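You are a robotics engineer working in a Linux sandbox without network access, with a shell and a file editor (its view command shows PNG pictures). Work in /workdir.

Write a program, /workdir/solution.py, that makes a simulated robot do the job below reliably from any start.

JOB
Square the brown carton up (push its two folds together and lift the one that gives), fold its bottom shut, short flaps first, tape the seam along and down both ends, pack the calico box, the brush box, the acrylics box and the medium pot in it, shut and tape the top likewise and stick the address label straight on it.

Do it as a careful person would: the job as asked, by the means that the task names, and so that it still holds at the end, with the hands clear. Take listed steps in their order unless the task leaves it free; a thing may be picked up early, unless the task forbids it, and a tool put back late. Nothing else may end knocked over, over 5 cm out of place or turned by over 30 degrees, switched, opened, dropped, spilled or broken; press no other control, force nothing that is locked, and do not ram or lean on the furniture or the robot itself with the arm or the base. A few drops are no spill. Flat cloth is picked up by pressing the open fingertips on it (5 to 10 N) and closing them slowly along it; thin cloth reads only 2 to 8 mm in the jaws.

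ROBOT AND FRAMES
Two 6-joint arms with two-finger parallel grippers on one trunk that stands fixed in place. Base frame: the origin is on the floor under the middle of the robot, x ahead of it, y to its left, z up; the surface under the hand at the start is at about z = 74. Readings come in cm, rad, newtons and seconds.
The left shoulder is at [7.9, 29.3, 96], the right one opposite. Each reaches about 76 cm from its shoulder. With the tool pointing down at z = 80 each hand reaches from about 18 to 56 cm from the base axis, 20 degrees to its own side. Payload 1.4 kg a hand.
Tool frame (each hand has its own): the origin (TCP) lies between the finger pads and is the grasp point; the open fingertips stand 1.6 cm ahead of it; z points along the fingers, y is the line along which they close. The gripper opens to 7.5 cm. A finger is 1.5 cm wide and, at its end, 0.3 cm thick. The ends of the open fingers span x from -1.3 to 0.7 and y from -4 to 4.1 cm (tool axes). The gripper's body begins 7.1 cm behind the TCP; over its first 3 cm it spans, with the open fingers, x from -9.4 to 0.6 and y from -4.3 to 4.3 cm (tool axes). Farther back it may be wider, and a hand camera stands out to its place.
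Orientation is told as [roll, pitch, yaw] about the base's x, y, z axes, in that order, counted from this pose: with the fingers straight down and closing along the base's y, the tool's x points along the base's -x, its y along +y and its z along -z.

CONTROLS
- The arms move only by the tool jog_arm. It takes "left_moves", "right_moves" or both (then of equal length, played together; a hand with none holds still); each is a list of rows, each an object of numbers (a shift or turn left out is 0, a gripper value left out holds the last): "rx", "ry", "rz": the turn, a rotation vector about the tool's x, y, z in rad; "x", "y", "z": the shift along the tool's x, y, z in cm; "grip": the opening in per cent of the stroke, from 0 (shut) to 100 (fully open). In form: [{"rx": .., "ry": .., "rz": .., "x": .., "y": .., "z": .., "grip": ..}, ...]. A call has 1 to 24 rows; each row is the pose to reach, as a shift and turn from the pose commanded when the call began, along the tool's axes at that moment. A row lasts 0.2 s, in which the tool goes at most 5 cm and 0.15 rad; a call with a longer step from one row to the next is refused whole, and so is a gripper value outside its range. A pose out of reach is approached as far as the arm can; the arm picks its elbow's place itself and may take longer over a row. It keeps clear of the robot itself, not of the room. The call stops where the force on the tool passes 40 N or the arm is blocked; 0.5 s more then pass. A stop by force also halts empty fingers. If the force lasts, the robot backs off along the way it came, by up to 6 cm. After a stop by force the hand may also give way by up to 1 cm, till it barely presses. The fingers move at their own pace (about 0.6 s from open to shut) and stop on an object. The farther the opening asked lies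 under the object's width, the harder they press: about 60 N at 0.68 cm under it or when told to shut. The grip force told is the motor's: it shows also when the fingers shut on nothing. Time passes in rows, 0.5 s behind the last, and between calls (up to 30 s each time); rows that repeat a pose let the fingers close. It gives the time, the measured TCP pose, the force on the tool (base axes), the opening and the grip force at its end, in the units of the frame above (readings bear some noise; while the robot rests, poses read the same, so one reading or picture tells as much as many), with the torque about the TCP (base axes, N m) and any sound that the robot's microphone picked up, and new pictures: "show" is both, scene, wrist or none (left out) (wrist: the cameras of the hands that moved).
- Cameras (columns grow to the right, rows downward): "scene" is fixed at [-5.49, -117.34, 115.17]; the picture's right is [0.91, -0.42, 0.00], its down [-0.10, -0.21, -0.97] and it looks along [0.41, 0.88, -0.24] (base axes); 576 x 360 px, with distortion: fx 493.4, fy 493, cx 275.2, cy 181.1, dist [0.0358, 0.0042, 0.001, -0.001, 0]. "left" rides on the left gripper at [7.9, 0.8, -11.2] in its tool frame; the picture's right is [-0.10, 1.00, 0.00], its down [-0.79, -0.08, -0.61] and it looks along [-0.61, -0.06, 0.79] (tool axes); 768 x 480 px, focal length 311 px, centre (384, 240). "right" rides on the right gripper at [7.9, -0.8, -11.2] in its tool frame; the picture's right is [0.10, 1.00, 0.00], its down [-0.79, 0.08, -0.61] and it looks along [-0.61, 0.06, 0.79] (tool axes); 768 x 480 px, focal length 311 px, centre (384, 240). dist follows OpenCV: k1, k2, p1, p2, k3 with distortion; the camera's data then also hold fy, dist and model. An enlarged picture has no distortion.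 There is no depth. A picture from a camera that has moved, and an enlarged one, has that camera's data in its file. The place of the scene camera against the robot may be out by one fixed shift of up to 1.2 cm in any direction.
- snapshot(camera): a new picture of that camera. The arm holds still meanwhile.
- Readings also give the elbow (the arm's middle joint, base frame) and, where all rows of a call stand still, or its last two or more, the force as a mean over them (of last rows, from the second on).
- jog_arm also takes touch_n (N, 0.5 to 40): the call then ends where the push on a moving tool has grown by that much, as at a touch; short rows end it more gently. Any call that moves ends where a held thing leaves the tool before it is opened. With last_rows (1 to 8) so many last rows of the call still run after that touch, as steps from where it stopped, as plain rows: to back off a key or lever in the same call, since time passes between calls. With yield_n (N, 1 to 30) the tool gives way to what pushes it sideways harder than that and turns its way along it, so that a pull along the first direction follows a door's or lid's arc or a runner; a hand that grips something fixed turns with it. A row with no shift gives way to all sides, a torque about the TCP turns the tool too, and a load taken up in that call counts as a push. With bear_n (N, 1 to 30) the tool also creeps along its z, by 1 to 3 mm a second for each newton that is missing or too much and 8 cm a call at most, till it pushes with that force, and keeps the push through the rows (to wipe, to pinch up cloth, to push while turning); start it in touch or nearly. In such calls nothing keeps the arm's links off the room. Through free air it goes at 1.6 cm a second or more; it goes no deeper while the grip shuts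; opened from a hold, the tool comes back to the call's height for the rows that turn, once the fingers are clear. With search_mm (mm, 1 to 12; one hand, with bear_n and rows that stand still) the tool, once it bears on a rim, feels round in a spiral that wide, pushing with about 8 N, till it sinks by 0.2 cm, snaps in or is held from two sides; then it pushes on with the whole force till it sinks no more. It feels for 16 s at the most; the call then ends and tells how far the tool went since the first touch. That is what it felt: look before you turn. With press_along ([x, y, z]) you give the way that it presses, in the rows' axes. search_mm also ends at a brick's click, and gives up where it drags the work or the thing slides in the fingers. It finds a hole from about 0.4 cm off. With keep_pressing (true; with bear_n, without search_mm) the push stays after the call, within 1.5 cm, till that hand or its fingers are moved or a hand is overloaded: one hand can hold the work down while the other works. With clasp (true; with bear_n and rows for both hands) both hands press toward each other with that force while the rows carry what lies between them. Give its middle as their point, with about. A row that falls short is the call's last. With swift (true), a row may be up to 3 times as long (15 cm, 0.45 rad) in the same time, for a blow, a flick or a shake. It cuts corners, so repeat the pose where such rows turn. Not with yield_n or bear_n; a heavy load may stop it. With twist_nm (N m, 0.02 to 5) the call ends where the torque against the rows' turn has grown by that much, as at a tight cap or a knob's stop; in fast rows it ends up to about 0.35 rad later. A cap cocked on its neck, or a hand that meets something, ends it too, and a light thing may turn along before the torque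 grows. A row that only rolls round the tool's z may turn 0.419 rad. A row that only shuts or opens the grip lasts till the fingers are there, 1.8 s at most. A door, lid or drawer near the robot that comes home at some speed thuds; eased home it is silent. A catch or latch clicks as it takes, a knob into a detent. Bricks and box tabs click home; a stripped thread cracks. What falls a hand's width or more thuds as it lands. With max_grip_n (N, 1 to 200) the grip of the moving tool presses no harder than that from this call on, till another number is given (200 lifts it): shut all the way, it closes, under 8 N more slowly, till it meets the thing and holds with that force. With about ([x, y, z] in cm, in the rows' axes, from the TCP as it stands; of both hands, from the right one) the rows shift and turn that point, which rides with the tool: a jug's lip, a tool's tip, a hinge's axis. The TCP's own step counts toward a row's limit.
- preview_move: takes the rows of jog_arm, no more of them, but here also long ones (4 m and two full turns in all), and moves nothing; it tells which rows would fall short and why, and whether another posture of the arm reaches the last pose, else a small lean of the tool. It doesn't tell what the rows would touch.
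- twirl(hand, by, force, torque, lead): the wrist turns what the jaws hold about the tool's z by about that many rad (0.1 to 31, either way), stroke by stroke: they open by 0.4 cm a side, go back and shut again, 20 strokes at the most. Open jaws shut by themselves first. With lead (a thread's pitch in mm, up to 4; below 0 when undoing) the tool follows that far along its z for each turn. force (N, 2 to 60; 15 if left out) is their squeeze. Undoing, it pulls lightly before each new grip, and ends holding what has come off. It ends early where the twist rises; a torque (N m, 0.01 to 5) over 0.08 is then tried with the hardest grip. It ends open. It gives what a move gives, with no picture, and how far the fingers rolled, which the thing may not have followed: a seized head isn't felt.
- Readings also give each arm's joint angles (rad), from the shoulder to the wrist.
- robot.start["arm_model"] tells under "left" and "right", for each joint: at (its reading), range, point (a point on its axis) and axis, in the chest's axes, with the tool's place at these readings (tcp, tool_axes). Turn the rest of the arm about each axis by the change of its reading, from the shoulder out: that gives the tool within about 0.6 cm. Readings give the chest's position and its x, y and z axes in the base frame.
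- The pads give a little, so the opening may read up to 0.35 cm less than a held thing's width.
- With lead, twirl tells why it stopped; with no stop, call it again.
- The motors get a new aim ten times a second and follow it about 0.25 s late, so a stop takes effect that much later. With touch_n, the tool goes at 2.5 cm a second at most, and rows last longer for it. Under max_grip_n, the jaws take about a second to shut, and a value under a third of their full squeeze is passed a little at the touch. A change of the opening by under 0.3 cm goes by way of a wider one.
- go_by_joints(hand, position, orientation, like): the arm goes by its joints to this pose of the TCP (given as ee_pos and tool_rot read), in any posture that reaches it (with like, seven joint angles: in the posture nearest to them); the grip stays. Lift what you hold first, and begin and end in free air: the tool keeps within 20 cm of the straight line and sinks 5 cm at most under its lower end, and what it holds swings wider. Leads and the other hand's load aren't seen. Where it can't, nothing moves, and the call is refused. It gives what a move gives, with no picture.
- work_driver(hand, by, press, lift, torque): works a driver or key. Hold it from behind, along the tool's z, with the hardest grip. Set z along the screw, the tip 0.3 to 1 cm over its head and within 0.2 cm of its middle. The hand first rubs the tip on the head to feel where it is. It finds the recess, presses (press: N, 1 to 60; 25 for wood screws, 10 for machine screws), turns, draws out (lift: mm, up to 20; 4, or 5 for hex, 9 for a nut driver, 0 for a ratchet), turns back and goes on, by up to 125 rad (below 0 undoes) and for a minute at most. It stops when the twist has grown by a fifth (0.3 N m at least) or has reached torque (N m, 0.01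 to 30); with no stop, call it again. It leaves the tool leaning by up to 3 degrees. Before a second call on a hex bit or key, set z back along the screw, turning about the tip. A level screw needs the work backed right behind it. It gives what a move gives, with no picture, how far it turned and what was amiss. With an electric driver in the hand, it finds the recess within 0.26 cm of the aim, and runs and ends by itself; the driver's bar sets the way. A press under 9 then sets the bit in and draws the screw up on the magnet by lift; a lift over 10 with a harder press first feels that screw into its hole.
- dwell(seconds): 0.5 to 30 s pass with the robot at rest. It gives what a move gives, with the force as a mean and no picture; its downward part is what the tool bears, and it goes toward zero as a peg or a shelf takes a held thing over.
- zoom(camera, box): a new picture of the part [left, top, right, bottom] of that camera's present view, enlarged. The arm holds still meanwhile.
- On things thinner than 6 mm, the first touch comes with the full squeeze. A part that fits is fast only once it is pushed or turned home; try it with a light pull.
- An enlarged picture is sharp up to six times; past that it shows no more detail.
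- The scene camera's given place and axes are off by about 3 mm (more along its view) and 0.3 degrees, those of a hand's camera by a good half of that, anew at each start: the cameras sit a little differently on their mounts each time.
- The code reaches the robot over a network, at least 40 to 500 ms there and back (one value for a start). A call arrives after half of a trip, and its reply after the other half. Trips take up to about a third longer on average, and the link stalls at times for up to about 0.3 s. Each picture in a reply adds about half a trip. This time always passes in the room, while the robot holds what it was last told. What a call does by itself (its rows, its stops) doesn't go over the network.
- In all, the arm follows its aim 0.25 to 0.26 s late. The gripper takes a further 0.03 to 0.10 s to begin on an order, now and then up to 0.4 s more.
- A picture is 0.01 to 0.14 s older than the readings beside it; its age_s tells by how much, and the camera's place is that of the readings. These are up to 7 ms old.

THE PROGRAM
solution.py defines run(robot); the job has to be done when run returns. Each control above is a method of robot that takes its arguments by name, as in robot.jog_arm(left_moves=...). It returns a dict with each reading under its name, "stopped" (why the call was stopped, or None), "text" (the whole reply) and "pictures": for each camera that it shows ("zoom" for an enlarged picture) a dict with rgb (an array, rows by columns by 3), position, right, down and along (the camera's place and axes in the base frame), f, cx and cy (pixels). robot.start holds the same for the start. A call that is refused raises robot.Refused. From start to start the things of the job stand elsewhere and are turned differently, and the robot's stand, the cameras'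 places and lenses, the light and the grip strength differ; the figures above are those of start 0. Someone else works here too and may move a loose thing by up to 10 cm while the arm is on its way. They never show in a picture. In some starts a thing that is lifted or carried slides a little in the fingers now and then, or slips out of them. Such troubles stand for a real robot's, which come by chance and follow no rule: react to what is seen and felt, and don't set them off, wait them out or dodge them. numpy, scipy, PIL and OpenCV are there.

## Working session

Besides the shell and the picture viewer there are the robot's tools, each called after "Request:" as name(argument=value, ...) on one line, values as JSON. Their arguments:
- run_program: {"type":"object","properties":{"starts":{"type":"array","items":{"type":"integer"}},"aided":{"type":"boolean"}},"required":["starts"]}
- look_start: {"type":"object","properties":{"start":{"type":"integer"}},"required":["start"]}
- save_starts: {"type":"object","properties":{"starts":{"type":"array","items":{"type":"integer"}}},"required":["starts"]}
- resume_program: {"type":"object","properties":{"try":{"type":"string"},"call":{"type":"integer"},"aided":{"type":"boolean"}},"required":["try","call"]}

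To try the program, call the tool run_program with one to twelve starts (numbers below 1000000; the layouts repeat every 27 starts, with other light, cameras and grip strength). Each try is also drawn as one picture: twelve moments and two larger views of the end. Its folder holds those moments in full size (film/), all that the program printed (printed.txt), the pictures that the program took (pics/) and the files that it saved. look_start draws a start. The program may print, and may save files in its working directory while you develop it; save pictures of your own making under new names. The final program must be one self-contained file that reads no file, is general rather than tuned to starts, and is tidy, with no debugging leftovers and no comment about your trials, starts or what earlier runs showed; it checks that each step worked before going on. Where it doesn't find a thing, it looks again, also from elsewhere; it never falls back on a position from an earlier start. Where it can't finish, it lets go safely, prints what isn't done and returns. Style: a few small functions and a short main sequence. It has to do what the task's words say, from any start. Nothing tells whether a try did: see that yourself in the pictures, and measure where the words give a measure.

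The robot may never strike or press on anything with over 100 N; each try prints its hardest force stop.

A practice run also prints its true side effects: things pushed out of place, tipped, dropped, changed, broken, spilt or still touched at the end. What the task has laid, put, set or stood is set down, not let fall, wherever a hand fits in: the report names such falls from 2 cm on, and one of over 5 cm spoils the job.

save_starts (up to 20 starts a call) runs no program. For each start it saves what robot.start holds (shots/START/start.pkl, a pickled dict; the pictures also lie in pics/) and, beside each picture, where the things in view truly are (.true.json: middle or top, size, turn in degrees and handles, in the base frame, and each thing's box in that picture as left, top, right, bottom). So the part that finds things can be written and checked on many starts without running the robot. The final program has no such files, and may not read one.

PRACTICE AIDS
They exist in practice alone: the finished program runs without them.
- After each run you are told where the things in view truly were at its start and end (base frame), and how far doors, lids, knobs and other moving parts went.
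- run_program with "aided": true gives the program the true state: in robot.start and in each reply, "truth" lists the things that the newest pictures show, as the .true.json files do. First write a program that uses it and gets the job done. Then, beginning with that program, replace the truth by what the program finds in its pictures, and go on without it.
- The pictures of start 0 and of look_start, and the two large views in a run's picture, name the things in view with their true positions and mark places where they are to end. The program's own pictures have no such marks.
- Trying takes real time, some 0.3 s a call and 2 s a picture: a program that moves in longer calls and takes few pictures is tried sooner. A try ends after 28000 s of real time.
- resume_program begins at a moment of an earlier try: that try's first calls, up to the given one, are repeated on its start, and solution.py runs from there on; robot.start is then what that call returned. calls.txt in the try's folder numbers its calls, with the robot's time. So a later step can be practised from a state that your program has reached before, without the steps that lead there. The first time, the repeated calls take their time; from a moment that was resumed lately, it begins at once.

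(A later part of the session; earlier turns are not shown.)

View /workdir/tmp/a.png

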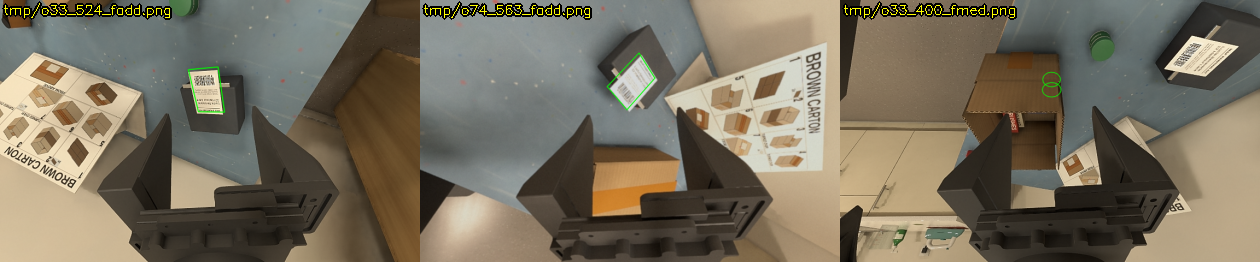

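```bash
cd /workdir && wc -l src/*.py && cat src/a_core.py
```

```text
  435 src/a_core.py
  163 src/b_calib.py
   20 src/c_survey.py
  144 src/d_see.py
  180 src/e_things.py
  181 src/f_bench.py
  214 src/g_square.py
  328 src/h_close.py
  134 src/i_pack.py
   39 src/j_main.py
  136 src/z_dev.py
 1974 total
import contextlib
import copy
import itertools
import re

import cv2
import numpy as np
from scipy import sparse
from scipy.optimize import least_squares
from scipy.sparse.csgraph import connected_components
from scipy.spatial.transform import Rotation

HANDS = ('left', 'right')
TABLE = 74.0

# ---------------------------------------------------------------- geometry


def turn(axis, degrees):
    """The pose that turns about x, y or z."""
    i, j = {'x': (1, 2), 'y': (2, 0), 'z': (0, 1)}[axis]
    c, s = np.cos(np.radians(degrees)), np.sin(np.radians(degrees))
    T = np.eye(4)
    T[i, i], T[i, j], T[j, i], T[j, j] = c, -s, s, c
    return T


def shift(x=0.0, y=0.0, z=0.0):
    T = np.eye(4)
    T[:3, 3] = x, y, z
    return T


def pose(position, R):
    T = shift(*position)
    T[:3, :3] = R
    return T


def inv(T):
    return pose(-T[:3, :3].T @ T[:3, 3], T[:3, :3].T)


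def apply(T, points):
    return np.asarray(points, float) @ T[:3, :3].T + T[:3, 3]


def unit(v):
    return np.asarray(v, float) / np.linalg.norm(v, axis=-1, keepdims=True)


def rotvec(R):
    return Rotation.from_matrix(R[:3, :3]).as_rotvec()


def matrix(vector):
    return cv2.Rodrigues(np.asarray(vector, float))[0]


def blend(A, B, s):
    return pose(A[:3, 3] * (1 - s) + B[:3, 3] * s, matrix(s * rotvec(B @ inv(A))) @ A[:3, :3])


def gap(A, B):
    """Distance (cm) and angle (degrees) between two poses."""
    cosine = (np.trace(A[:3, :3].T @ B[:3, :3]) - 1) / 2
    return np.linalg.norm(A[:3, 3] - B[:3, 3]), np.degrees(np.arccos(np.clip(cosine, -1, 1)))


def close(A, B, distance, angle):
    return np.all(np.less(gap(A, B), (distance, angle)))


def wrap(degrees, period=360.0):
    return (degrees + period / 2) % period - period / 2


def heading(v):
    return np.degrees(np.arctan2(v[1], v[0]))


def toward(bearing, dip):
    return (turn('z', bearing) @ turn('y', dip))[:3, 0]


def on_table(x, y, bearing):
    return shift(x, y, TABLE) @ turn('z', bearing)


def lattice(*axes):
    return np.stack(np.meshgrid(*axes, indexing='ij'), -1).reshape(-1, len(axes)).astype(float)


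# ---------------------------------------------------------------- the arms

LIMITS = np.array([[-2.583, 3.019], [-1.536, 2.059], [0.56, 3.054],
                   [-1.536, 1.536], [0.035, 3.107], [-2.059, 2.059]])
FRICTION = np.radians([0.35, 1.1, 0.96, 0.83, 0.72, 0.62])  # how far each motor trails its aim
PLAY = np.radians([0.36, 0.1, 0.06, 0.38, 0.36, 0.87])      # how far each link can trail its motor
LEAD = FRICTION + PLAY * np.tanh(FRICTION / 0.01)
STIFFNESS = np.array([8000, 8000, 8000, 1000, 1000, 1000])  # N cm per rad
TIP = np.array([-0.3, 0.0, 1.6])
EDGE = np.array([0.55, 0.0, 1.6])                           # the end of the fingers' straight edge
DOWN = turn('y', 180)
FREE = np.zeros(3)
UP = np.array([0.0, 0.0, 1.0])
PARK = {'left': [-0.3, -0.5, 1.85, 1.2, 1.57, 0], 'right': [-0.45, -0.35, 1.85, 1.2, 1.57, 0]}


def hull(width):
    """Points on the outside of a hand with its jaws so far open."""
    finger = [[x, width / 2 + y, z] for back, y, z in ((-1, 0.3, 1.6), (-2.9, 0.8, -2), (-6, 1.4, -4.5), (-9.4, 2.1, -7))
              for x in (back, back / 2, 0.6)]
    return np.r_[finger, np.multiply(finger, [1, -1, 1]), lattice((-9.4, -4.4, 0.6), (-4.4, 0, 4.4), (-7.1, -10)),
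                 lattice((5, 9.6), (-1.9, 1.9), (-10.4, -12.9)), lattice((-8, -1), (-3.5, 3.5), (-14, -19))]


class Unfinished(Exception):
    """A step of the job has not worked."""


def require(condition, trouble):
    if not condition:
        raise Unfinished(trouble)


class Arm:
    """One arm's kinematics and what is known of its state."""

    def __init__(self, hand, start):
        self.hand, self.side = hand, 1 if hand == 'right' else -1
        self.base = np.array([6.0, -30.0 * self.side, 96.0])
        self.offset, self.drift = np.zeros(6), np.zeros(3)
        self.hold(None)
        self.read(start)
        self.sent, self.astray = self.motors, False
        self.relax()
        view = start['pictures'][hand]
        axes = Rotation.from_matrix(np.array([view['right'], view['down'], view['along']]).T)
        self.camera = inv(self.fk(self.motors)) @ pose(view['position'], axes.as_matrix())
        self.grey = np.median(view['rgb'][380:450, 250:500], axis=(0, 1))   # the gripper's own colour

    def read(self, reply):
        self.motors = np.delete(reply[self.hand + '_joint angles'], 2)
        self.width = reply[self.hand + '_gripper_width']
        self.force = np.array(reply[self.hand + '_wrist_force'])

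    def hold(self, thing, grasp=None):
        self.load, self.grasp, self.tip = thing, grasp, TIP

    def check_load(self):
        thing = self.load
        if thing and np.abs(self.width - thing.size[1:] + 0.1).min() > 0.6:
            thing.values = np.r_[(self.pose @ inv(self.grasp))[:2, 3], thing.values[2]]
            self.hold(None)
            raise Unfinished(f'the {thing.name} is not in the fingers')

    def relax(self):
        """Aim at where the arm is."""
        self.aim, self.goal = self.motors, self.joints
        self.lead, self.bias, self.give = np.zeros((3, 6))
        self.push = np.zeros(3)

    def row(self, aim, width):
        step = inv(self.fk(self.sent)) @ self.fk(aim)
        row = dict(zip(('x', 'y', 'z', 'rx', 'ry', 'rz'), map(float, np.r_[step[:3, 3], rotvec(step)])))
        return row if width is None else dict(row, grip=float(np.clip(width / 0.075, 0, 100)))

    @property
    def joints(self):
        """The true joint angles: the motors', their zero errors and the gears' play."""
        return self.motors + self.offset + PLAY * np.tanh((self.motors - self.sent) / 0.01)

    @property
    def pose(self):
        return self.fk(self.joints)

    @property
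    def lag(self):
        return gap(self.pose, self.fk(self.goal))[0]

    def bracing(self, way, share=0.6):
        """Stages in which the hand stays and meets a share of the other hand's sideways push along a way."""
        return [(self.fk(self.goal), self.push * UP - [share, share, 0] * push) for _, push in way]

    def chain(self, q):
        """The tool's pose, and a point on and the direction of each joint's axis."""
        d, s = np.degrees(q), self.side
        links = [shift(*self.base + self.drift) @ turn('z', s * d[0]), shift(2) @ turn('y', d[1]),
                 shift(z=26.4) @ turn('y', d[2]), shift(-6, 0, 24.5) @ turn('y', d[3]),
                 shift(z=7.4) @ turn('x', s * (d[4] - 90)), turn('z', s * d[5])]
        frames = np.array(list(itertools.accumulate(links, np.matmul)))
        axes = frames[range(6), :3, [2, 1, 1, 1, 0, 2]] * np.array([s, 1, 1, 1, s, s])[:, None]
        return frames[5] @ shift(4.4, 0, 16.63), frames[:, :3, 3], axes

    def fk(self, q):
        return self.chain(q)[0]

    def ik(self, T):
        """Joint angles for a pose, and the room (rad) left to the nearest limit."""
        wrist = apply(T, [-4.4, 0, -16.63]) - self.base - self.drift
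        yaw = np.arctan2(wrist[1], wrist[0])
        R = (turn('z', -np.degrees(yaw)) @ T)[:3, :3]
        pitch = np.arctan2(R[0, 2], R[2, 2]) % (2 * np.pi)
        bend = -np.arcsin(np.clip(R[1, 2], -1, 1))
        roll = np.arctan2(R[1, 0], R[1, 1])
        r = np.hypot(*wrist[:2]) - 2 - 7.4 * np.sin(pitch)
        z = wrist[2] - 7.4 * np.cos(pitch)
        upper, fore, crook = 26.4, np.hypot(24.5, 6), np.arctan2(6, 24.5)
        cosine = (r * r + z * z - upper ** 2 - fore ** 2) / (2 * upper * fore)
        elbow = np.arccos(np.clip(cosine, -1, 1))
        lift = np.arctan2(r, z) - np.arctan2(fore * np.sin(elbow), upper + fore * np.cos(elbow))
        q = np.array([self.side * yaw, lift, elbow + crook, pitch - lift - elbow - crook,
                      np.pi / 2 + self.side * bend, self.side * roll])
        motors = q - self.offset
        room = min(np.min(motors - LIMITS[:, 0]), np.min(LIMITS[:, 1] - motors))
        return q, room - 3 * max(cosine - 1, 0)

    def outline(self, T, width):
        """Points on the outside of the hand, its wrist motor and the forearm at a pose."""
        _, points, axes = self.chain(self.ik(T)[0])
        spine = np.r_[[points[4] - 6.5 * self.side * axes[4]], np.linspace(points[2], points[3], 5)]
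        return np.r_[apply(T, hull(width)), np.concatenate(spine[:, None] + lattice(*[(-3, 3)] * 3))]

    def body_room(self, T):
        """How far the arm keeps from the robot's trunk and from the beam under its shoulders."""
        x, y, z = self.outline(T, 7.5).T
        return min(np.hypot(x, y).min() - 7, np.hypot(np.maximum(x - 11, 0), np.maximum(z - 90, 0)).min())

    def extent(self):
        """Points on the outside of the hand and of its load, in the tool's frame."""
        return np.r_[hull(self.width), apply(inv(self.grasp), self.load.foot())] if self.load else hull(self.width)

    def vantage(self, target, distance, slope=85, bearing=None):
        """The posture in which the camera sees a point from a distance, as near to that slope as it can."""
        facing = shift(*target) @ turn('z', heading(target - self.base) if bearing is None else bearing)
        sight = self.camera @ turn('x', 15) @ turn('z', -90) @ shift(z=distance)
        options = []
        for dip, roll in itertools.product(range(20, 95, 5), (0, 45, -45, 90, -90)):
            T = facing @ turn('y', 90 + dip) @ turn('z', roll) @ inv(sight)
            q, room = self.ik(T)
            options.append((300 * min(room, 0.08) + 10 * min(self.body_room(T), 6) - abs(dip - slope), q))
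        return max(options, key=lambda option: option[0])[1]

    def within_reach(self, T, room=0.05):
        """A pose, turned outward about the tip as far as the reach demands."""
        tip = apply(T, self.tip)
        axis = unit(np.cross(T[:3, 2], tip - self.base))
        leans = [0] if self.ik(T)[1] > room else np.arange(0, 0.9, 0.025)
        options = {lean: pose(tip, matrix(lean * axis)) @ shift(*-tip) @ T for lean in leans}
        return options[max(leans, key=lambda lean: min(self.ik(options[lean])[1], room) - 0.5 * lean)]

    def posture(self, end):
        """The joint angles nearest to a pose, or to other joint angles, within the limits."""
        return np.clip(self.ik(self.within_reach(end))[0] if np.ndim(end) == 2 else end, *LIMITS.T + self.offset)

    def route(self, end, over):
        """Postures that take the hand and its load up to a height over the table, across and down to an end."""
        def raised(q, share=1.0):
            T, rise = self.fk(q), 0
            for _ in range(2):
                rise += max(TABLE + over - apply(self.fk(self.posture(shift(z=rise) @ T)), extent)[:, 2].min(), 0)
            return self.posture(shift(z=share * rise) @ T) if share * rise > 0 else q
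        end, shares, extent = self.posture(end), (0, 0.2, 0.4, 0.7), self.extent()
        return np.array([raised(self.goal, s) for s in shares] + [raised(q) for q in np.linspace(self.goal, end, 7)]
                        + [raised(end, s) for s in shares[::-1]])

    def stages(self, way):
        """The (pose, push) pairs of a way, from the present goal on."""
        stages = [(self.fk(self.goal), self.push)]
        for stage in way if isinstance(way, list) else [way]:
            T, push = stage if isinstance(stage, tuple) else (stage, stages[-1][1])
            stages.append((T, np.array(push, float)))
        return stages

    def aim_for(self, q, push):
        """The motors' aim that takes the joints on to q against their friction."""
        self.push = push
        give = self.strain(q)
        self.lead = np.clip(self.lead + 4 * (q - self.goal) + give - self.give, -LEAD, LEAD)
        self.goal, self.give = q, give
        aim = q - self.offset + self.lead + self.bias + give
        return np.clip(aim, LIMITS[:, 0] + 0.01, LIMITS[:, 1] - 0.01)

    def strain(self, q):
        """How far the soft joints give under the load and under the push that the tip is to exert."""
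        T, points, axes = self.chain(q)
        torques = np.cross(axes, apply(T, self.tip) - points) @ self.push
        if self.load:
            middle = apply(T @ inv(self.grasp), self.load.solids[-1].mean(0))
            torques += np.cross(axes, middle - points)[:, 2] * self.load.weight
        return torques / STIFFNESS

    def felt(self):
        """The push that the tip exerts, told by how far the joints are off their aims."""
        T, points, axes = self.chain(self.joints)
        give = np.cross(axes, apply(T, self.tip) - points) / STIFFNESS[:, None]
        extra = self.sent - self.motors - self.strain(self.joints) - self.lead * FRICTION / LEAD
        return self.push + np.linalg.lstsq(give / FRICTION[:, None], extra / FRICTION, rcond=None)[0]


class Rig:
    """Moves the hands along paths of true poses and takes pictures."""

    def __init__(self, robot):
        self.robot = robot
        self.arms = {hand: Arm(hand, robot.start) for hand in HANDS}
        self.left, self.right = self.arms['left'], self.arms['right']
        self.reply = robot.start

    def free_arms(self):
        return [arm for arm in self.arms.values() if not (arm.load or arm.push.any())]

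    def play(self, aims, grips=None, **options):
        """Run rows of motor aims, with jaw widths spread over them."""
        count = max(map(len, aims.values()))
        rows = [{hand: [aims[hand][i] if hand in aims else arm.aim, None] for hand, arm in self.arms.items()}
                for i in range(count)]
        for hand, widths in (grips or {}).items():
            widths = np.atleast_1d(widths)
            for row, s in zip(rows, np.linspace(0, 1, count)):
                row[hand][1] = np.interp(s, np.linspace(0, 1, len(widths)), widths)
        for hand, arm in self.arms.items():
            arm.aim = rows[-1][hand][0]
        interruptions = 0
        while rows:
            rows = self.subdivide(self.subdivide(rows))
            hands = [hand for hand, arm in self.arms.items() if hand in aims or np.any(arm.sent != arm.aim)]
            stopped = self.send(rows[:24], hands, **options)
            done = re.search(r'row (\d+)', stopped)
            rows = rows[min(int(done[1]) if done else 24, len(rows)) - ('left the tool' in stopped):]
            interruptions += bool(stopped)
            strained = 'blocked' in stopped and len(self.free_arms()) < 2
            require(interruptions < 10 and (strained or re.search('^$|left the tool|out of reach', stopped)), stopped)

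    def send(self, rows, hands, **options):
        """Run rows in one call; tells what cut them short, if anything did."""
        moves = {hand + '_moves': [self.arms[hand].row(*row[hand]) for row in rows] for hand in hands}
        self.reply = self.robot.jog_arm(**moves, **options)
        stopped, short = self.reply['stopped'], re.findall('out of reach.*', self.reply['text'])
        for hand, arm in self.arms.items():
            arm.read(self.reply)
            arm.sent = arm.motors if stopped else rows[-1][hand][0]
            arm.astray = not stopped and (arm.astray or short and hand in hands)
            if arm.astray:
                self.anchor(arm)
        for arm in self.arms.values():
            arm.check_load()
        return stopped or ' '.join(short)

    def anchor(self, arm):
        """Rows that fall short leave the commanded pose unknown: make it the measured one."""
        arm.sent = arm.motors + arm.give + arm.lead / 2
        position, orientation, like = (self.reply[arm.hand + key] for key in ('_ee_pos', '_tool_rot', '_joint angles'))
        with contextlib.suppress(self.robot.Refused):
            self.robot.go_by_joints(hand=arm.hand, position=position, orientation=orientation, like=like)
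            arm.sent, arm.astray = arm.motors, False

    def subdivide(self, rows):
        """Split rows that are longer than the controller allows."""
        short, last = [], {hand: arm.sent for hand, arm in self.arms.items()}
        for row in rows:
            gaps = [gap(arm.fk(last[hand]), arm.fk(row[hand][0])) for hand, arm in self.arms.items()]
            n = int(np.max(np.array(gaps) / [4.6, 7.9])) + 1
            short += [{hand: [q + (last[hand] - q) * i / n, width] for hand, (q, width) in row.items()}
                      for i in reversed(range(n))]
            last = {hand: row[hand][0] for hand in row}
        return short

    def run_joints(self, paths, grips=None, hold=1, **options):
        aims = {hand: [self.arms[hand].aim_for(*step) for step in path] for hand, path in paths.items()}
        self.play({hand: a + a[-1:] * hold for hand, a in aims.items()}, grips, **options)

    def move(self, left=None, right=None, speed=15.0, **options):
        """Straight moves through a stage or a list of stages; two lists run in step.

        A stage is a pose, or a pose and the push that the tip is to exert there."""
        ways = {hand: self.arms[hand].stages(way) for hand, way in zip(HANDS, (left, right)) if way is not None}
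        paths = {hand: [] for hand in ways}
        for k in range(1, max(map(len, ways.values()))):
            legs = {hand: way[k - 1] + way[k] for hand, way in ways.items()}
            sizes = np.array([(*gap(A, B), np.linalg.norm(b - a)) for A, a, B, b in legs.values()])
            n = int(np.max(sizes / [0.2 * speed, min(7.0, 0.8 * speed), 2.1])) + 1
            for (hand, (A, a, B, b)), s in itertools.product(legs.items(), np.arange(1, n + 1) / n):
                paths[hand].append((self.arms[hand].posture(blend(A, B, s)), a + s * (b - a)))
        self.run_joints(paths, **options)

    def swing(self, left=None, right=None, over=0.0, **options):
        """Moves by the joints to poses or joint angles, keeping so high over the table on the way."""
        routes = {hand: self.arms[hand].route(end, over) for hand, end in zip(HANDS, (left, right)) if end is not None}
        steps = {hand: np.abs(np.diff(route, axis=0)).max(1) for hand, route in routes.items()}
        gone = {hand: np.r_[0, np.cumsum(step + np.minimum(step, 0.04))] for hand, step in steps.items()}
        shares = np.sin(np.linspace(0, np.pi / 2, int(max(g[-1] for g in gone.values()) / 0.22) + 3)[1:]) ** 2
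        paths = {hand: np.transpose([np.interp(shares * gone[hand][-1], gone[hand], joint) for joint in route.T])
                 for hand, route in routes.items()}
        for hand in paths:
            self.arms[hand].bias = np.zeros(6)
        self.run_joints({hand: [(q, FREE) for q in path] for hand, path in paths.items()}, **options)

    def settle(self, *hands, within=0.2, tries=3):
        """Correct what friction and load leave between the hands and their goals."""
        for _ in range(tries):
            aims = {}
            for hand in hands:
                arm = self.arms[hand]
                distance, angle = gap(arm.pose, arm.fk(arm.goal))
                if distance > within or angle > 6 * within:
                    miss = arm.goal - arm.joints
                    least = np.where(miss * arm.lead > 0, 0.002, 0.004)
                    miss[(np.abs(miss) < least) | (np.abs(arm.aim[:, None] - LIMITS).min(1) < 0.011)] = 0
                    arm.lead = np.where(miss * arm.lead < 0.8 * np.abs(miss) * LEAD, 0.8 * np.sign(miss) * LEAD, arm.lead)
                    arm.bias = arm.bias + 0.8 * miss
                    aims[hand] = [arm.aim_for(arm.goal, arm.push)] * 2
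            if not aims:
                return
            self.play(aims)

    def grip(self, force=200, **widths):
        self.play({hand: [self.arms[hand].aim] * 2 for hand in widths}, widths, max_grip_n=force)

    def look(self, hand):
        """A picture from a hand's camera, with the other hand masked where it presses on something."""
        view = View(self.robot.snapshot(camera=hand)['pictures'][hand], self.arms.get(hand))
        for arm in self.arms.values():
            if arm.push.any():
                points = hull(arm.width)
                paint(view.free, view.project(apply(arm.pose, points[points[:, 0] < 1])), 0)
        return view


def hand_at(point, along, camera_side, own=TIP):
    """The tool pose with its own point at a point, the fingers along one way and the camera on another side."""
    z = unit(along)
    y = unit(np.cross(z, camera_side))
    return pose(point, np.c_[np.cross(y, z), y, z]) @ shift(*-np.asarray(own))
```

```bash
cd /workdir && cat src/d_see.py src/e_things.py
```

```text
# ---------------------------------------------------------------- finding shapes in pictures

TINTS = {'table': (-0.19, 0.18, 0.8), 'card': (0.15, -0.27, 0.7), 'tape': (0.36, -0.55, 0.6),
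         'cream': (-0.04, -0.07, 1.15), 'red': (0.75, -0.1, 0.55), 'blue': (-0.52, 0.48, 0.4),
         'green': (-0.55, -0.3, 0.4), 'white': (-0.1, 0.12, 1.35), 'black': (-0.07, 0.09, 0.15),
         'grey': (0.01, -0.01, 0.15)}   # log red and blue over green, and log brightness, against the gripper


def tint(rgb):
    return np.log(rgb + 4.0) @ np.array([[1, 0, 1 / 3], [-1, -1, 1 / 3], [0, 1, 1 / 3]])


def likeness(view, rgb, names):
    """How likely it is that pixels of a view have one of the named colours."""
    weights = np.array([1, 1, 0.25]) / 0.07
    known = np.array(list(TINTS.values())) * weights
    odds = (tint(rgb) - tint(view.grey)) * weights @ known.T - (known ** 2).sum(1) / 2
    odds = np.exp(odds - odds.max(-1, keepdims=True))
    return odds @ np.isin(list(TINTS), names) / odds.sum(-1)


def chart(views, names, frame, size, scale):
    """For each cell of a plane: in how many views it has a named colour, and in how many it is seen."""
    votes, seen = np.zeros((2, int(size[1] * scale), int(size[0] * scale)), np.float32)
    for view in views:
        flat, valid = view.flatten(frame, size, scale)
        votes[valid > 0] += likeness(view, flat[valid > 0], names)
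        seen += valid > 0
    return votes, seen


def tape_contrast(view, K, x, z=0.0):
    """How much the colour by the seam differs from that of the card beside it, at a place of the carton's mouth."""
    pixels = view.project(apply(K, lattice([x], (-1, 1, -4.2, 4.2), [z + 0.35])))
    colours = tint(np.array([cv2.getRectSubPix(view.rgb, (3, 3), pixel).mean((0, 1)) for pixel in pixels]))
    return np.linalg.norm([0.5, 0.5, -0.5, -0.5] @ colours * [1, 1, 0.3])


def prism(outline, low, high):
    return np.array([[x, y, z] for z in (low, high) for x, y in outline], float)


def block(xs, ys, zs):
    return prism([(xs[0], ys[0]), (xs[1], ys[0]), (xs[1], ys[1]), (xs[0], ys[1])], *zs)


def drum(x, y, radius, zs):
    return prism([(x, y) + radius * toward(a, 0)[:2] for a in range(0, 360, 20)], *zs)


def spot(views, names, slices, middle, reach, bearings):
    """The x, y and bearing at which slices (level, parts that the last view casts on it) best match a colour."""
    scale, last = 2, views[-1]
    shadows = [[[last.cast(apply(on_table(*middle[:2], bearing), part), TABLE + z) - middle[:2] for part in parts]
                for z, parts in slices] for bearing in bearings]
    half = int(max(np.abs(part).max() for shadow in shadows for parts in shadow for part in parts)) + 3
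    corner, size = np.subtract(middle[:2], reach + half), [2 * (reach + half)] * 2
    charts = [chart(views, names, shift(*corner, TABLE + z), size, scale) for z, _ in slices]
    charts = [(votes - 0.4 * seen) / (seen + 0.5) for votes, seen in charts]
    found = []
    for bearing, shadow in zip(bearings, shadows):
        score = 0
        for evidence, parts in zip(charts, shadow):
            inside = np.zeros([2 * half * scale + 1] * 2, np.float32)
            for part in parts:
                paint(inside, (part + half) * scale, 1)
            rim = cv2.dilate(inside, cv2.getStructuringElement(cv2.MORPH_ELLIPSE, (7, 7))) - inside
            score = score + cv2.matchTemplate(evidence, inside / inside.sum() - rim / rim.sum(), cv2.TM_CCORR)
        _, best, _, cell = cv2.minMaxLoc(score)
        found.append((best, *corner + half + np.array(cell) / scale, bearing))
    return max(found)[1:]


def first_hit(solids, eye, rays):
    """How far along each ray it meets the first of some prisms."""
    nearest = np.full(len(rays), np.inf)
    for solid in solids:
        low, high = np.split(solid, 2)
        up = high[:1] - low[:1]
        normals = unit(np.r_[np.cross(np.roll(low, -1, 0) - low, up), up, -up])
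        slopes = rays @ normals.T + 1e-12
        meets = (((np.r_[low, high[:1], low[:1]] - eye) * normals).sum(1) - 0.02) / slopes
        enter, leave = np.where(slopes < 0, meets, 0).max(1), np.where(slopes > 0, meets, np.inf).min(1)
        nearest = np.where(enter < leave, np.minimum(nearest, enter), nearest)
    return nearest


def edge_marks(solids, spacing):
    """Marks along the edges of prisms, as weights of their corners, and the like for the edges' directions."""
    corners, marks, along, first = np.concatenate(solids), [], [], 0
    pick = np.eye(len(corners))
    for n in (len(solid) // 2 for solid in solids):
        for i in range(n):
            for a, b in first + np.array([(i, (i + 1) % n), (n + i, n + (i + 1) % n), (i, n + i)][:2 + (n == 4)]):
                count = round(np.linalg.norm(corners[a] - corners[b]) / spacing)
                marks += [pick[a] + (pick[b] - pick[a]) * (k + 0.5) / count for k in range(count)]
                along += [pick[b] - pick[a]] * count
        first += 2 * n
    return np.array(marks), np.array(along)


def edges_near(view, names, solids, points, along, span):
    """Which edge marks a view sees, their normals, which lie on the outline, and edge strength across them."""
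    eye, pixels = view.T[:3, 3], view.project(points)
    normals = unit(view.project(points + 0.01 * along) - pixels + 1e-9)[:, ::-1] * [1, -1]
    ahead, behind = (np.isfinite(first_hit(solids, eye, view.rays(pixels + s * normals))) for s in (1.5, -1.5))
    normals[ahead] *= -1
    grid = (pixels[:, None] + normals[:, None] * np.arange(-span - 3, span + 4)[:, None]).astype(np.float32)
    rgb = cv2.remap(view.rgb, grid, None, cv2.INTER_LINEAR).astype(float)
    free = cv2.remap(view.free, grid, None, cv2.INTER_NEAREST) > 0
    seen = (first_hit(solids, eye, points - eye) > 1) & free[:, span] & free[:, span + 6]
    like, outline = likeness(view, rgb, names), ahead != behind
    step = np.linalg.norm(rgb[:, 4:-2] - rgb[:, 2:-4], axis=2) * free[:, 6:] * free[:, :-6]
    peak = cv2.dilate(step, np.ones((1, 5)))
    sides = like[:, :-6] * np.where(outline[:, None], 1 - 0.8 * like[:, 6:], 0.5 * like[:, 6:])
    return seen, normals, outline, sides * (step / (peak + 1e-6)) ** 4 * np.tanh((peak / 20) ** 2)


def fit(views, names, shape, guess, spread, blur=1.0):
    """The parameters at which a shape's edges lie on those in the views, and the share of its outline that does."""
    values = np.array(guess, float)
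    marks, along = edge_marks(shape(values), 0.5 if len(shape(values)) < 3 else 1.0)
    for width in np.geomspace(blur, 0.2, 9):
        solids = shape(values)
        corners = np.concatenate(solids)
        points = marks @ corners
        nudged = np.array([marks @ np.concatenate(shape(values + 0.01 * e)) for e in np.diag(spread)])
        normal, pull, support = np.eye(len(values)), (guess - values) / spread, []
        for view in views:
            scale = view.K[0, 0] / np.maximum(apply(inv(view.T), points)[:, 2:], 8)
            span = int(min(2.2 * width * np.median(scale), 40)) + 3
            seen, normals, outline, strength = edges_near(view, names, solids, points, along @ corners, span)
            offsets = np.arange(-span, span + 1) / scale
            odds = strength * np.exp(-offsets ** 2 / (2 * (width ** 2 + scale ** -2))) * seen[:, None]
            trust = odds.sum(1) / (odds.sum(1) + 0.4)
            miss = (odds * offsets).sum(1) / (odds.sum(1) + 1e-9)
            J = ((view.project(nudged) - view.project(points)) * normals).sum(2).T / scale / 0.01
            normal += J.T * trust @ J / (1.5 * width) ** 2
            pull += J.T * trust @ miss / (1.5 * width) ** 2
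            support += list(trust[seen & outline] > 0.4)
        values += 1.3 * np.linalg.solve(normal, pull) * spread
    return values, sum(support) / (len(support) + 8)


# ---------------------------------------------------------------- the things of the job

class Thing:
    """A rigid thing on the table: the prisms that show its colours, and its x, y and bearing."""
    weight, grip_force = 1.0, 30

    def __init__(self, name, colours, solids, symmetry=180, values=(45, -15, 0)):
        self.name, self.colours, self.solids, self.symmetry = name, colours, solids, symmetry
        self.size = np.r_[np.ptp(solids[0], axis=0)[:2], solids[0][:, 2].max()]
        self.values = np.array(values, float)

    @property
    def pose(self):
        return on_table(*self.values[:3])

    def shape(self, values):
        return [apply(on_table(*values), solid) for solid in self.solids]

    def bulk(self):
        return self.solids

    def foot(self):
        return np.concatenate([lattice(*np.linspace(s.min(0), s.max(0), 7).T[:2], [0]) for s in self.bulk()])

    def distance(self, points):
        local = apply(inv(self.pose), points)
        return min(np.maximum(s.min(0) - 9 * UP - local, local - s.max(0)).max(-1).min() for s in self.bulk())

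    def grasp(self, bearing=0, along=0, lean=0, side=0):
        """The tool's pose in the thing's frame."""
        tips = turn('z', bearing) @ shift(along, 0, max(self.size[2] - 2.7, 0.6))
        return tips @ turn('x', side) @ turn('y', lean) @ DOWN @ shift(*-TIP)

    def styles(self):
        """The ways to grasp it, each with how awkward it is."""
        slack = min(self.size[0] / 2 - 2.2, 5)
        options = itertools.product(range(0, 360, max(self.symmetry, 20)), {slack * k / 2 for k in range(-2, 3)},
                                    range(-30, 31, 10), (0, -12, 12))
        return {style: np.abs(style) @ [0, 0.4, 0.07, 0.2] for style in options}

    def find(self, views, reach, least=0.6):
        """Search so far round its last place; tells whether it is there."""
        levels = {z for solid in self.solids for z in solid[:, 2]}
        slices = [(z, [solid[solid[:, 2] == z] for solid in self.solids if z in solid[:, 2]]) for z in levels]
        bearings = self.values[2] + wrap(np.arange(0, self.symmetry, 6), self.symmetry)
        guesses = self.values, np.array(spot(views, self.colours, slices, self.values, reach, bearings))
        return self.accept([fit(views[-4:], self.colours, self.shape, guess, np.array([1, 1, 6]), 0.6)
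                            for guess in guesses], least)

    def stays(self, view):
        """Whether a close view, which shows only a part of it, still has it in its place."""
        twin = copy.copy(self)
        return twin.find([view], 5, 0.36) and close(self.pose, twin.pose, 2, 12)

    def accept(self, fits, least=0.6):
        values, support = max(fits, key=lambda found: found[1])
        if support > least:
            self.values = values
        return support > least


class Gun(Thing):
    ROLLER = np.array([14.15, -5.05, 2.75])
    weight, grip_force = 4.0, 200

    def __init__(self):
        super().__init__('tape gun', ['red'], [block((-15.35, -3.4), (-2.8, -0.6), (1.1, 4.7)),
                                              drum(3.7, 1.0, 3.6, (5.2, 5.4))], 360, (55, -45, 0))

    def bulk(self):
        return [self.solids[0], drum(3.7, 1.0, 5.3, (0, 5.8)), block((6, 15.4), (-6.3, -1), (0, 5.4))]

    def grasp(self, bearing=0, along=0, lean=0, side=0):
        return shift(along - 5.5, -1.7, 2.6) @ turn('y', -lean) @ turn('z', bearing) @ DOWN

    def styles(self):
        return {(0, along, lean): abs(lean - 30) / 15 - along for along in (-0.5, -2, -4) for lean in range(20, 51, 5)}

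    @staticmethod
    def swivelled(place, by):
        """Its place after a turn about its heavy end."""
        return np.r_[apply(on_table(*place) @ shift(4) @ turn('z', by), [-4, 0, 0])[:2], place[2] + by]


class Label(Thing):
    def __init__(self):
        super().__init__('address label', ['white'], [block((-4.5, 4.5), (-3, 3), (7.42, 7.52))])

    def bulk(self):
        return self.solids + [block((-2.1, 9.7), (-6, 6), (0, 7.5))]


FAR, LEFT, NEAR, RIGHT = range(4)
FLAT, BOTTOM_UP, ON_ITS_SIDE, UPRIGHT = range(4)


class Carton(Thing):
    """The carton: x, y and bearing of its middle, then its form: the angles of its walls and four flaps, its stance.

    Its x runs along its length, away from the left arm. The four flaps are those that face up or face the robot."""

    def __init__(self):
        self.name, self.colours = 'carton', ['card', 'tape']
        self.values = np.r_[45.0, -20.0, -90.0, 2.0, np.zeros(4), FLAT]

    @property
    def flaps(self):
        return self.values[4:8]

    @property
    def stance(self):
        return round(self.values[8])

    @property
    def mouth(self):
        """The frame between the long flaps' upper hinges."""
        return self.body(self.values) @ shift(z=4.8)

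    def body(self, values):
        """The frame in the middle of the walls, with its z toward the four flaps."""
        stance = round(values[8])
        height = {BOTTOM_UP: 12.4, UPRIGHT: 5.15}.get(stance, 0.35 + 7.5 * np.sin(np.radians(values[3])))
        return on_table(*values[:3]) @ shift(z=height) @ turn('x', 0 if stance % 2 else 90)

    def axle(self, offset):
        """A level frame along its length, so far off the middle of its walls."""
        return pose(self.body(self.values)[:3, 3], self.pose[:3, :3]) @ shift(*offset)

    def turned(self):
        """Its form after a quarter turn."""
        walls = 180 - self.values[3] if self.stance == BOTTOM_UP else self.values[3]
        return walls, *self.flaps * (self.stance == FLAT), self.stance + 1

    def forms(self):
        """The forms that it may have after a mishap."""
        if self.stance == FLAT:
            return [(walls, 0, 0, 0, 0, FLAT) for walls in (2, 25, 50, 75, 105)]
        flaps = (0, 0, 0, 0), (62, 0, 0, 0), (62, 0, 50, 0), (85, 0, 85, 30), (87, 45, 87, 45), (90, 90, 90, 90)
        return [(self.values[3], *angles, self.stance) for angles in flaps if self.stance % 2]

    def shape(self, values):
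        across, solids, others = 7.5 * toward(values[3], 0), [], 90 * (round(values[8]) > BOTTOM_UP)
        for side, middle in enumerate(([11, 0, 0], across, [-11, 0, 0], -across)):
            half, rim, bearing = (11, 4.8, 90 * side) if side % 2 else (7.5, 4.45, values[3] + 90 * side - 90)
            wall = self.body(values) @ shift(*middle) @ turn('z', bearing)
            solids.append(apply(wall, block((0, 0.35), (-half, half), (-rim, rim))))
            for end, angle in ((0, values[4 + side]), (180, others)):
                hinge = wall @ turn('x', end) @ shift(z=rim) @ turn('y', -angle)
                solids.append(apply(hinge, block((0, 0.35), (0.3 - half, half - 0.3), (0, 7.5))))
        return solids

    def bulk(self):
        length, width = np.abs(7.5 * toward(self.values[3], 0)[:2]) + (11.35, 0.35)
        if self.stance % 2 == 0:
            return [block((-length, length), (-12.3, 12.3), (0, 2 * width))]
        top = self.mouth[2, 3] - TABLE + max(7.5 * np.cos(np.radians(self.flaps)).max(), 0.35)
        return [block((-length, length), (-width, width), (0, top))]

    def find(self, views, reach, forms=()):
        """Search round its last place, in its last form and in others."""
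        doubt = (3, 8) if self.stance % 2 else (8, 0.1)
        spread = np.r_[1.5, 1.5, 6, np.repeat(doubt, (1, 4)), 0.1]
        bearings, fits = self.values[2] + np.arange(-3, 3.1, 0.4) * min(reach, 15), []
        for form in (self.values[3:], *forms):
            parts = np.array(self.shape(np.r_[0, 0, 0, form])) - TABLE * UP
            place = spot(views if form[0] < 12 else views[-1:], self.colours, [(parts[..., 2].mean(), parts)],
                         self.values, reach, bearings)
            for blur in (1.8, 0.9):
                fits.append(fit(views[-4:], self.colours, self.shape, np.r_[place, form], spread, blur))
                place = fits[-1][0][:3]
        return self.accept(fits)


def goods():
    return [Thing('calico box', ['cream', 'white'], [block((-8.5, 8.5), (-2, 2), (3.5, 3.6))]),
            Thing('brush box', ['red'], [block((-8.25, 8.25), (-1.5, 1.5), (0, 2))]),
            Thing('acrylics box', ['blue'], [block((-5, 5), (-2.6, 2.6), (0, 3.4))]),
            Thing('medium pot', ['green'], [drum(0, 0, 2.2, (0, 3.8))], 6)]
```

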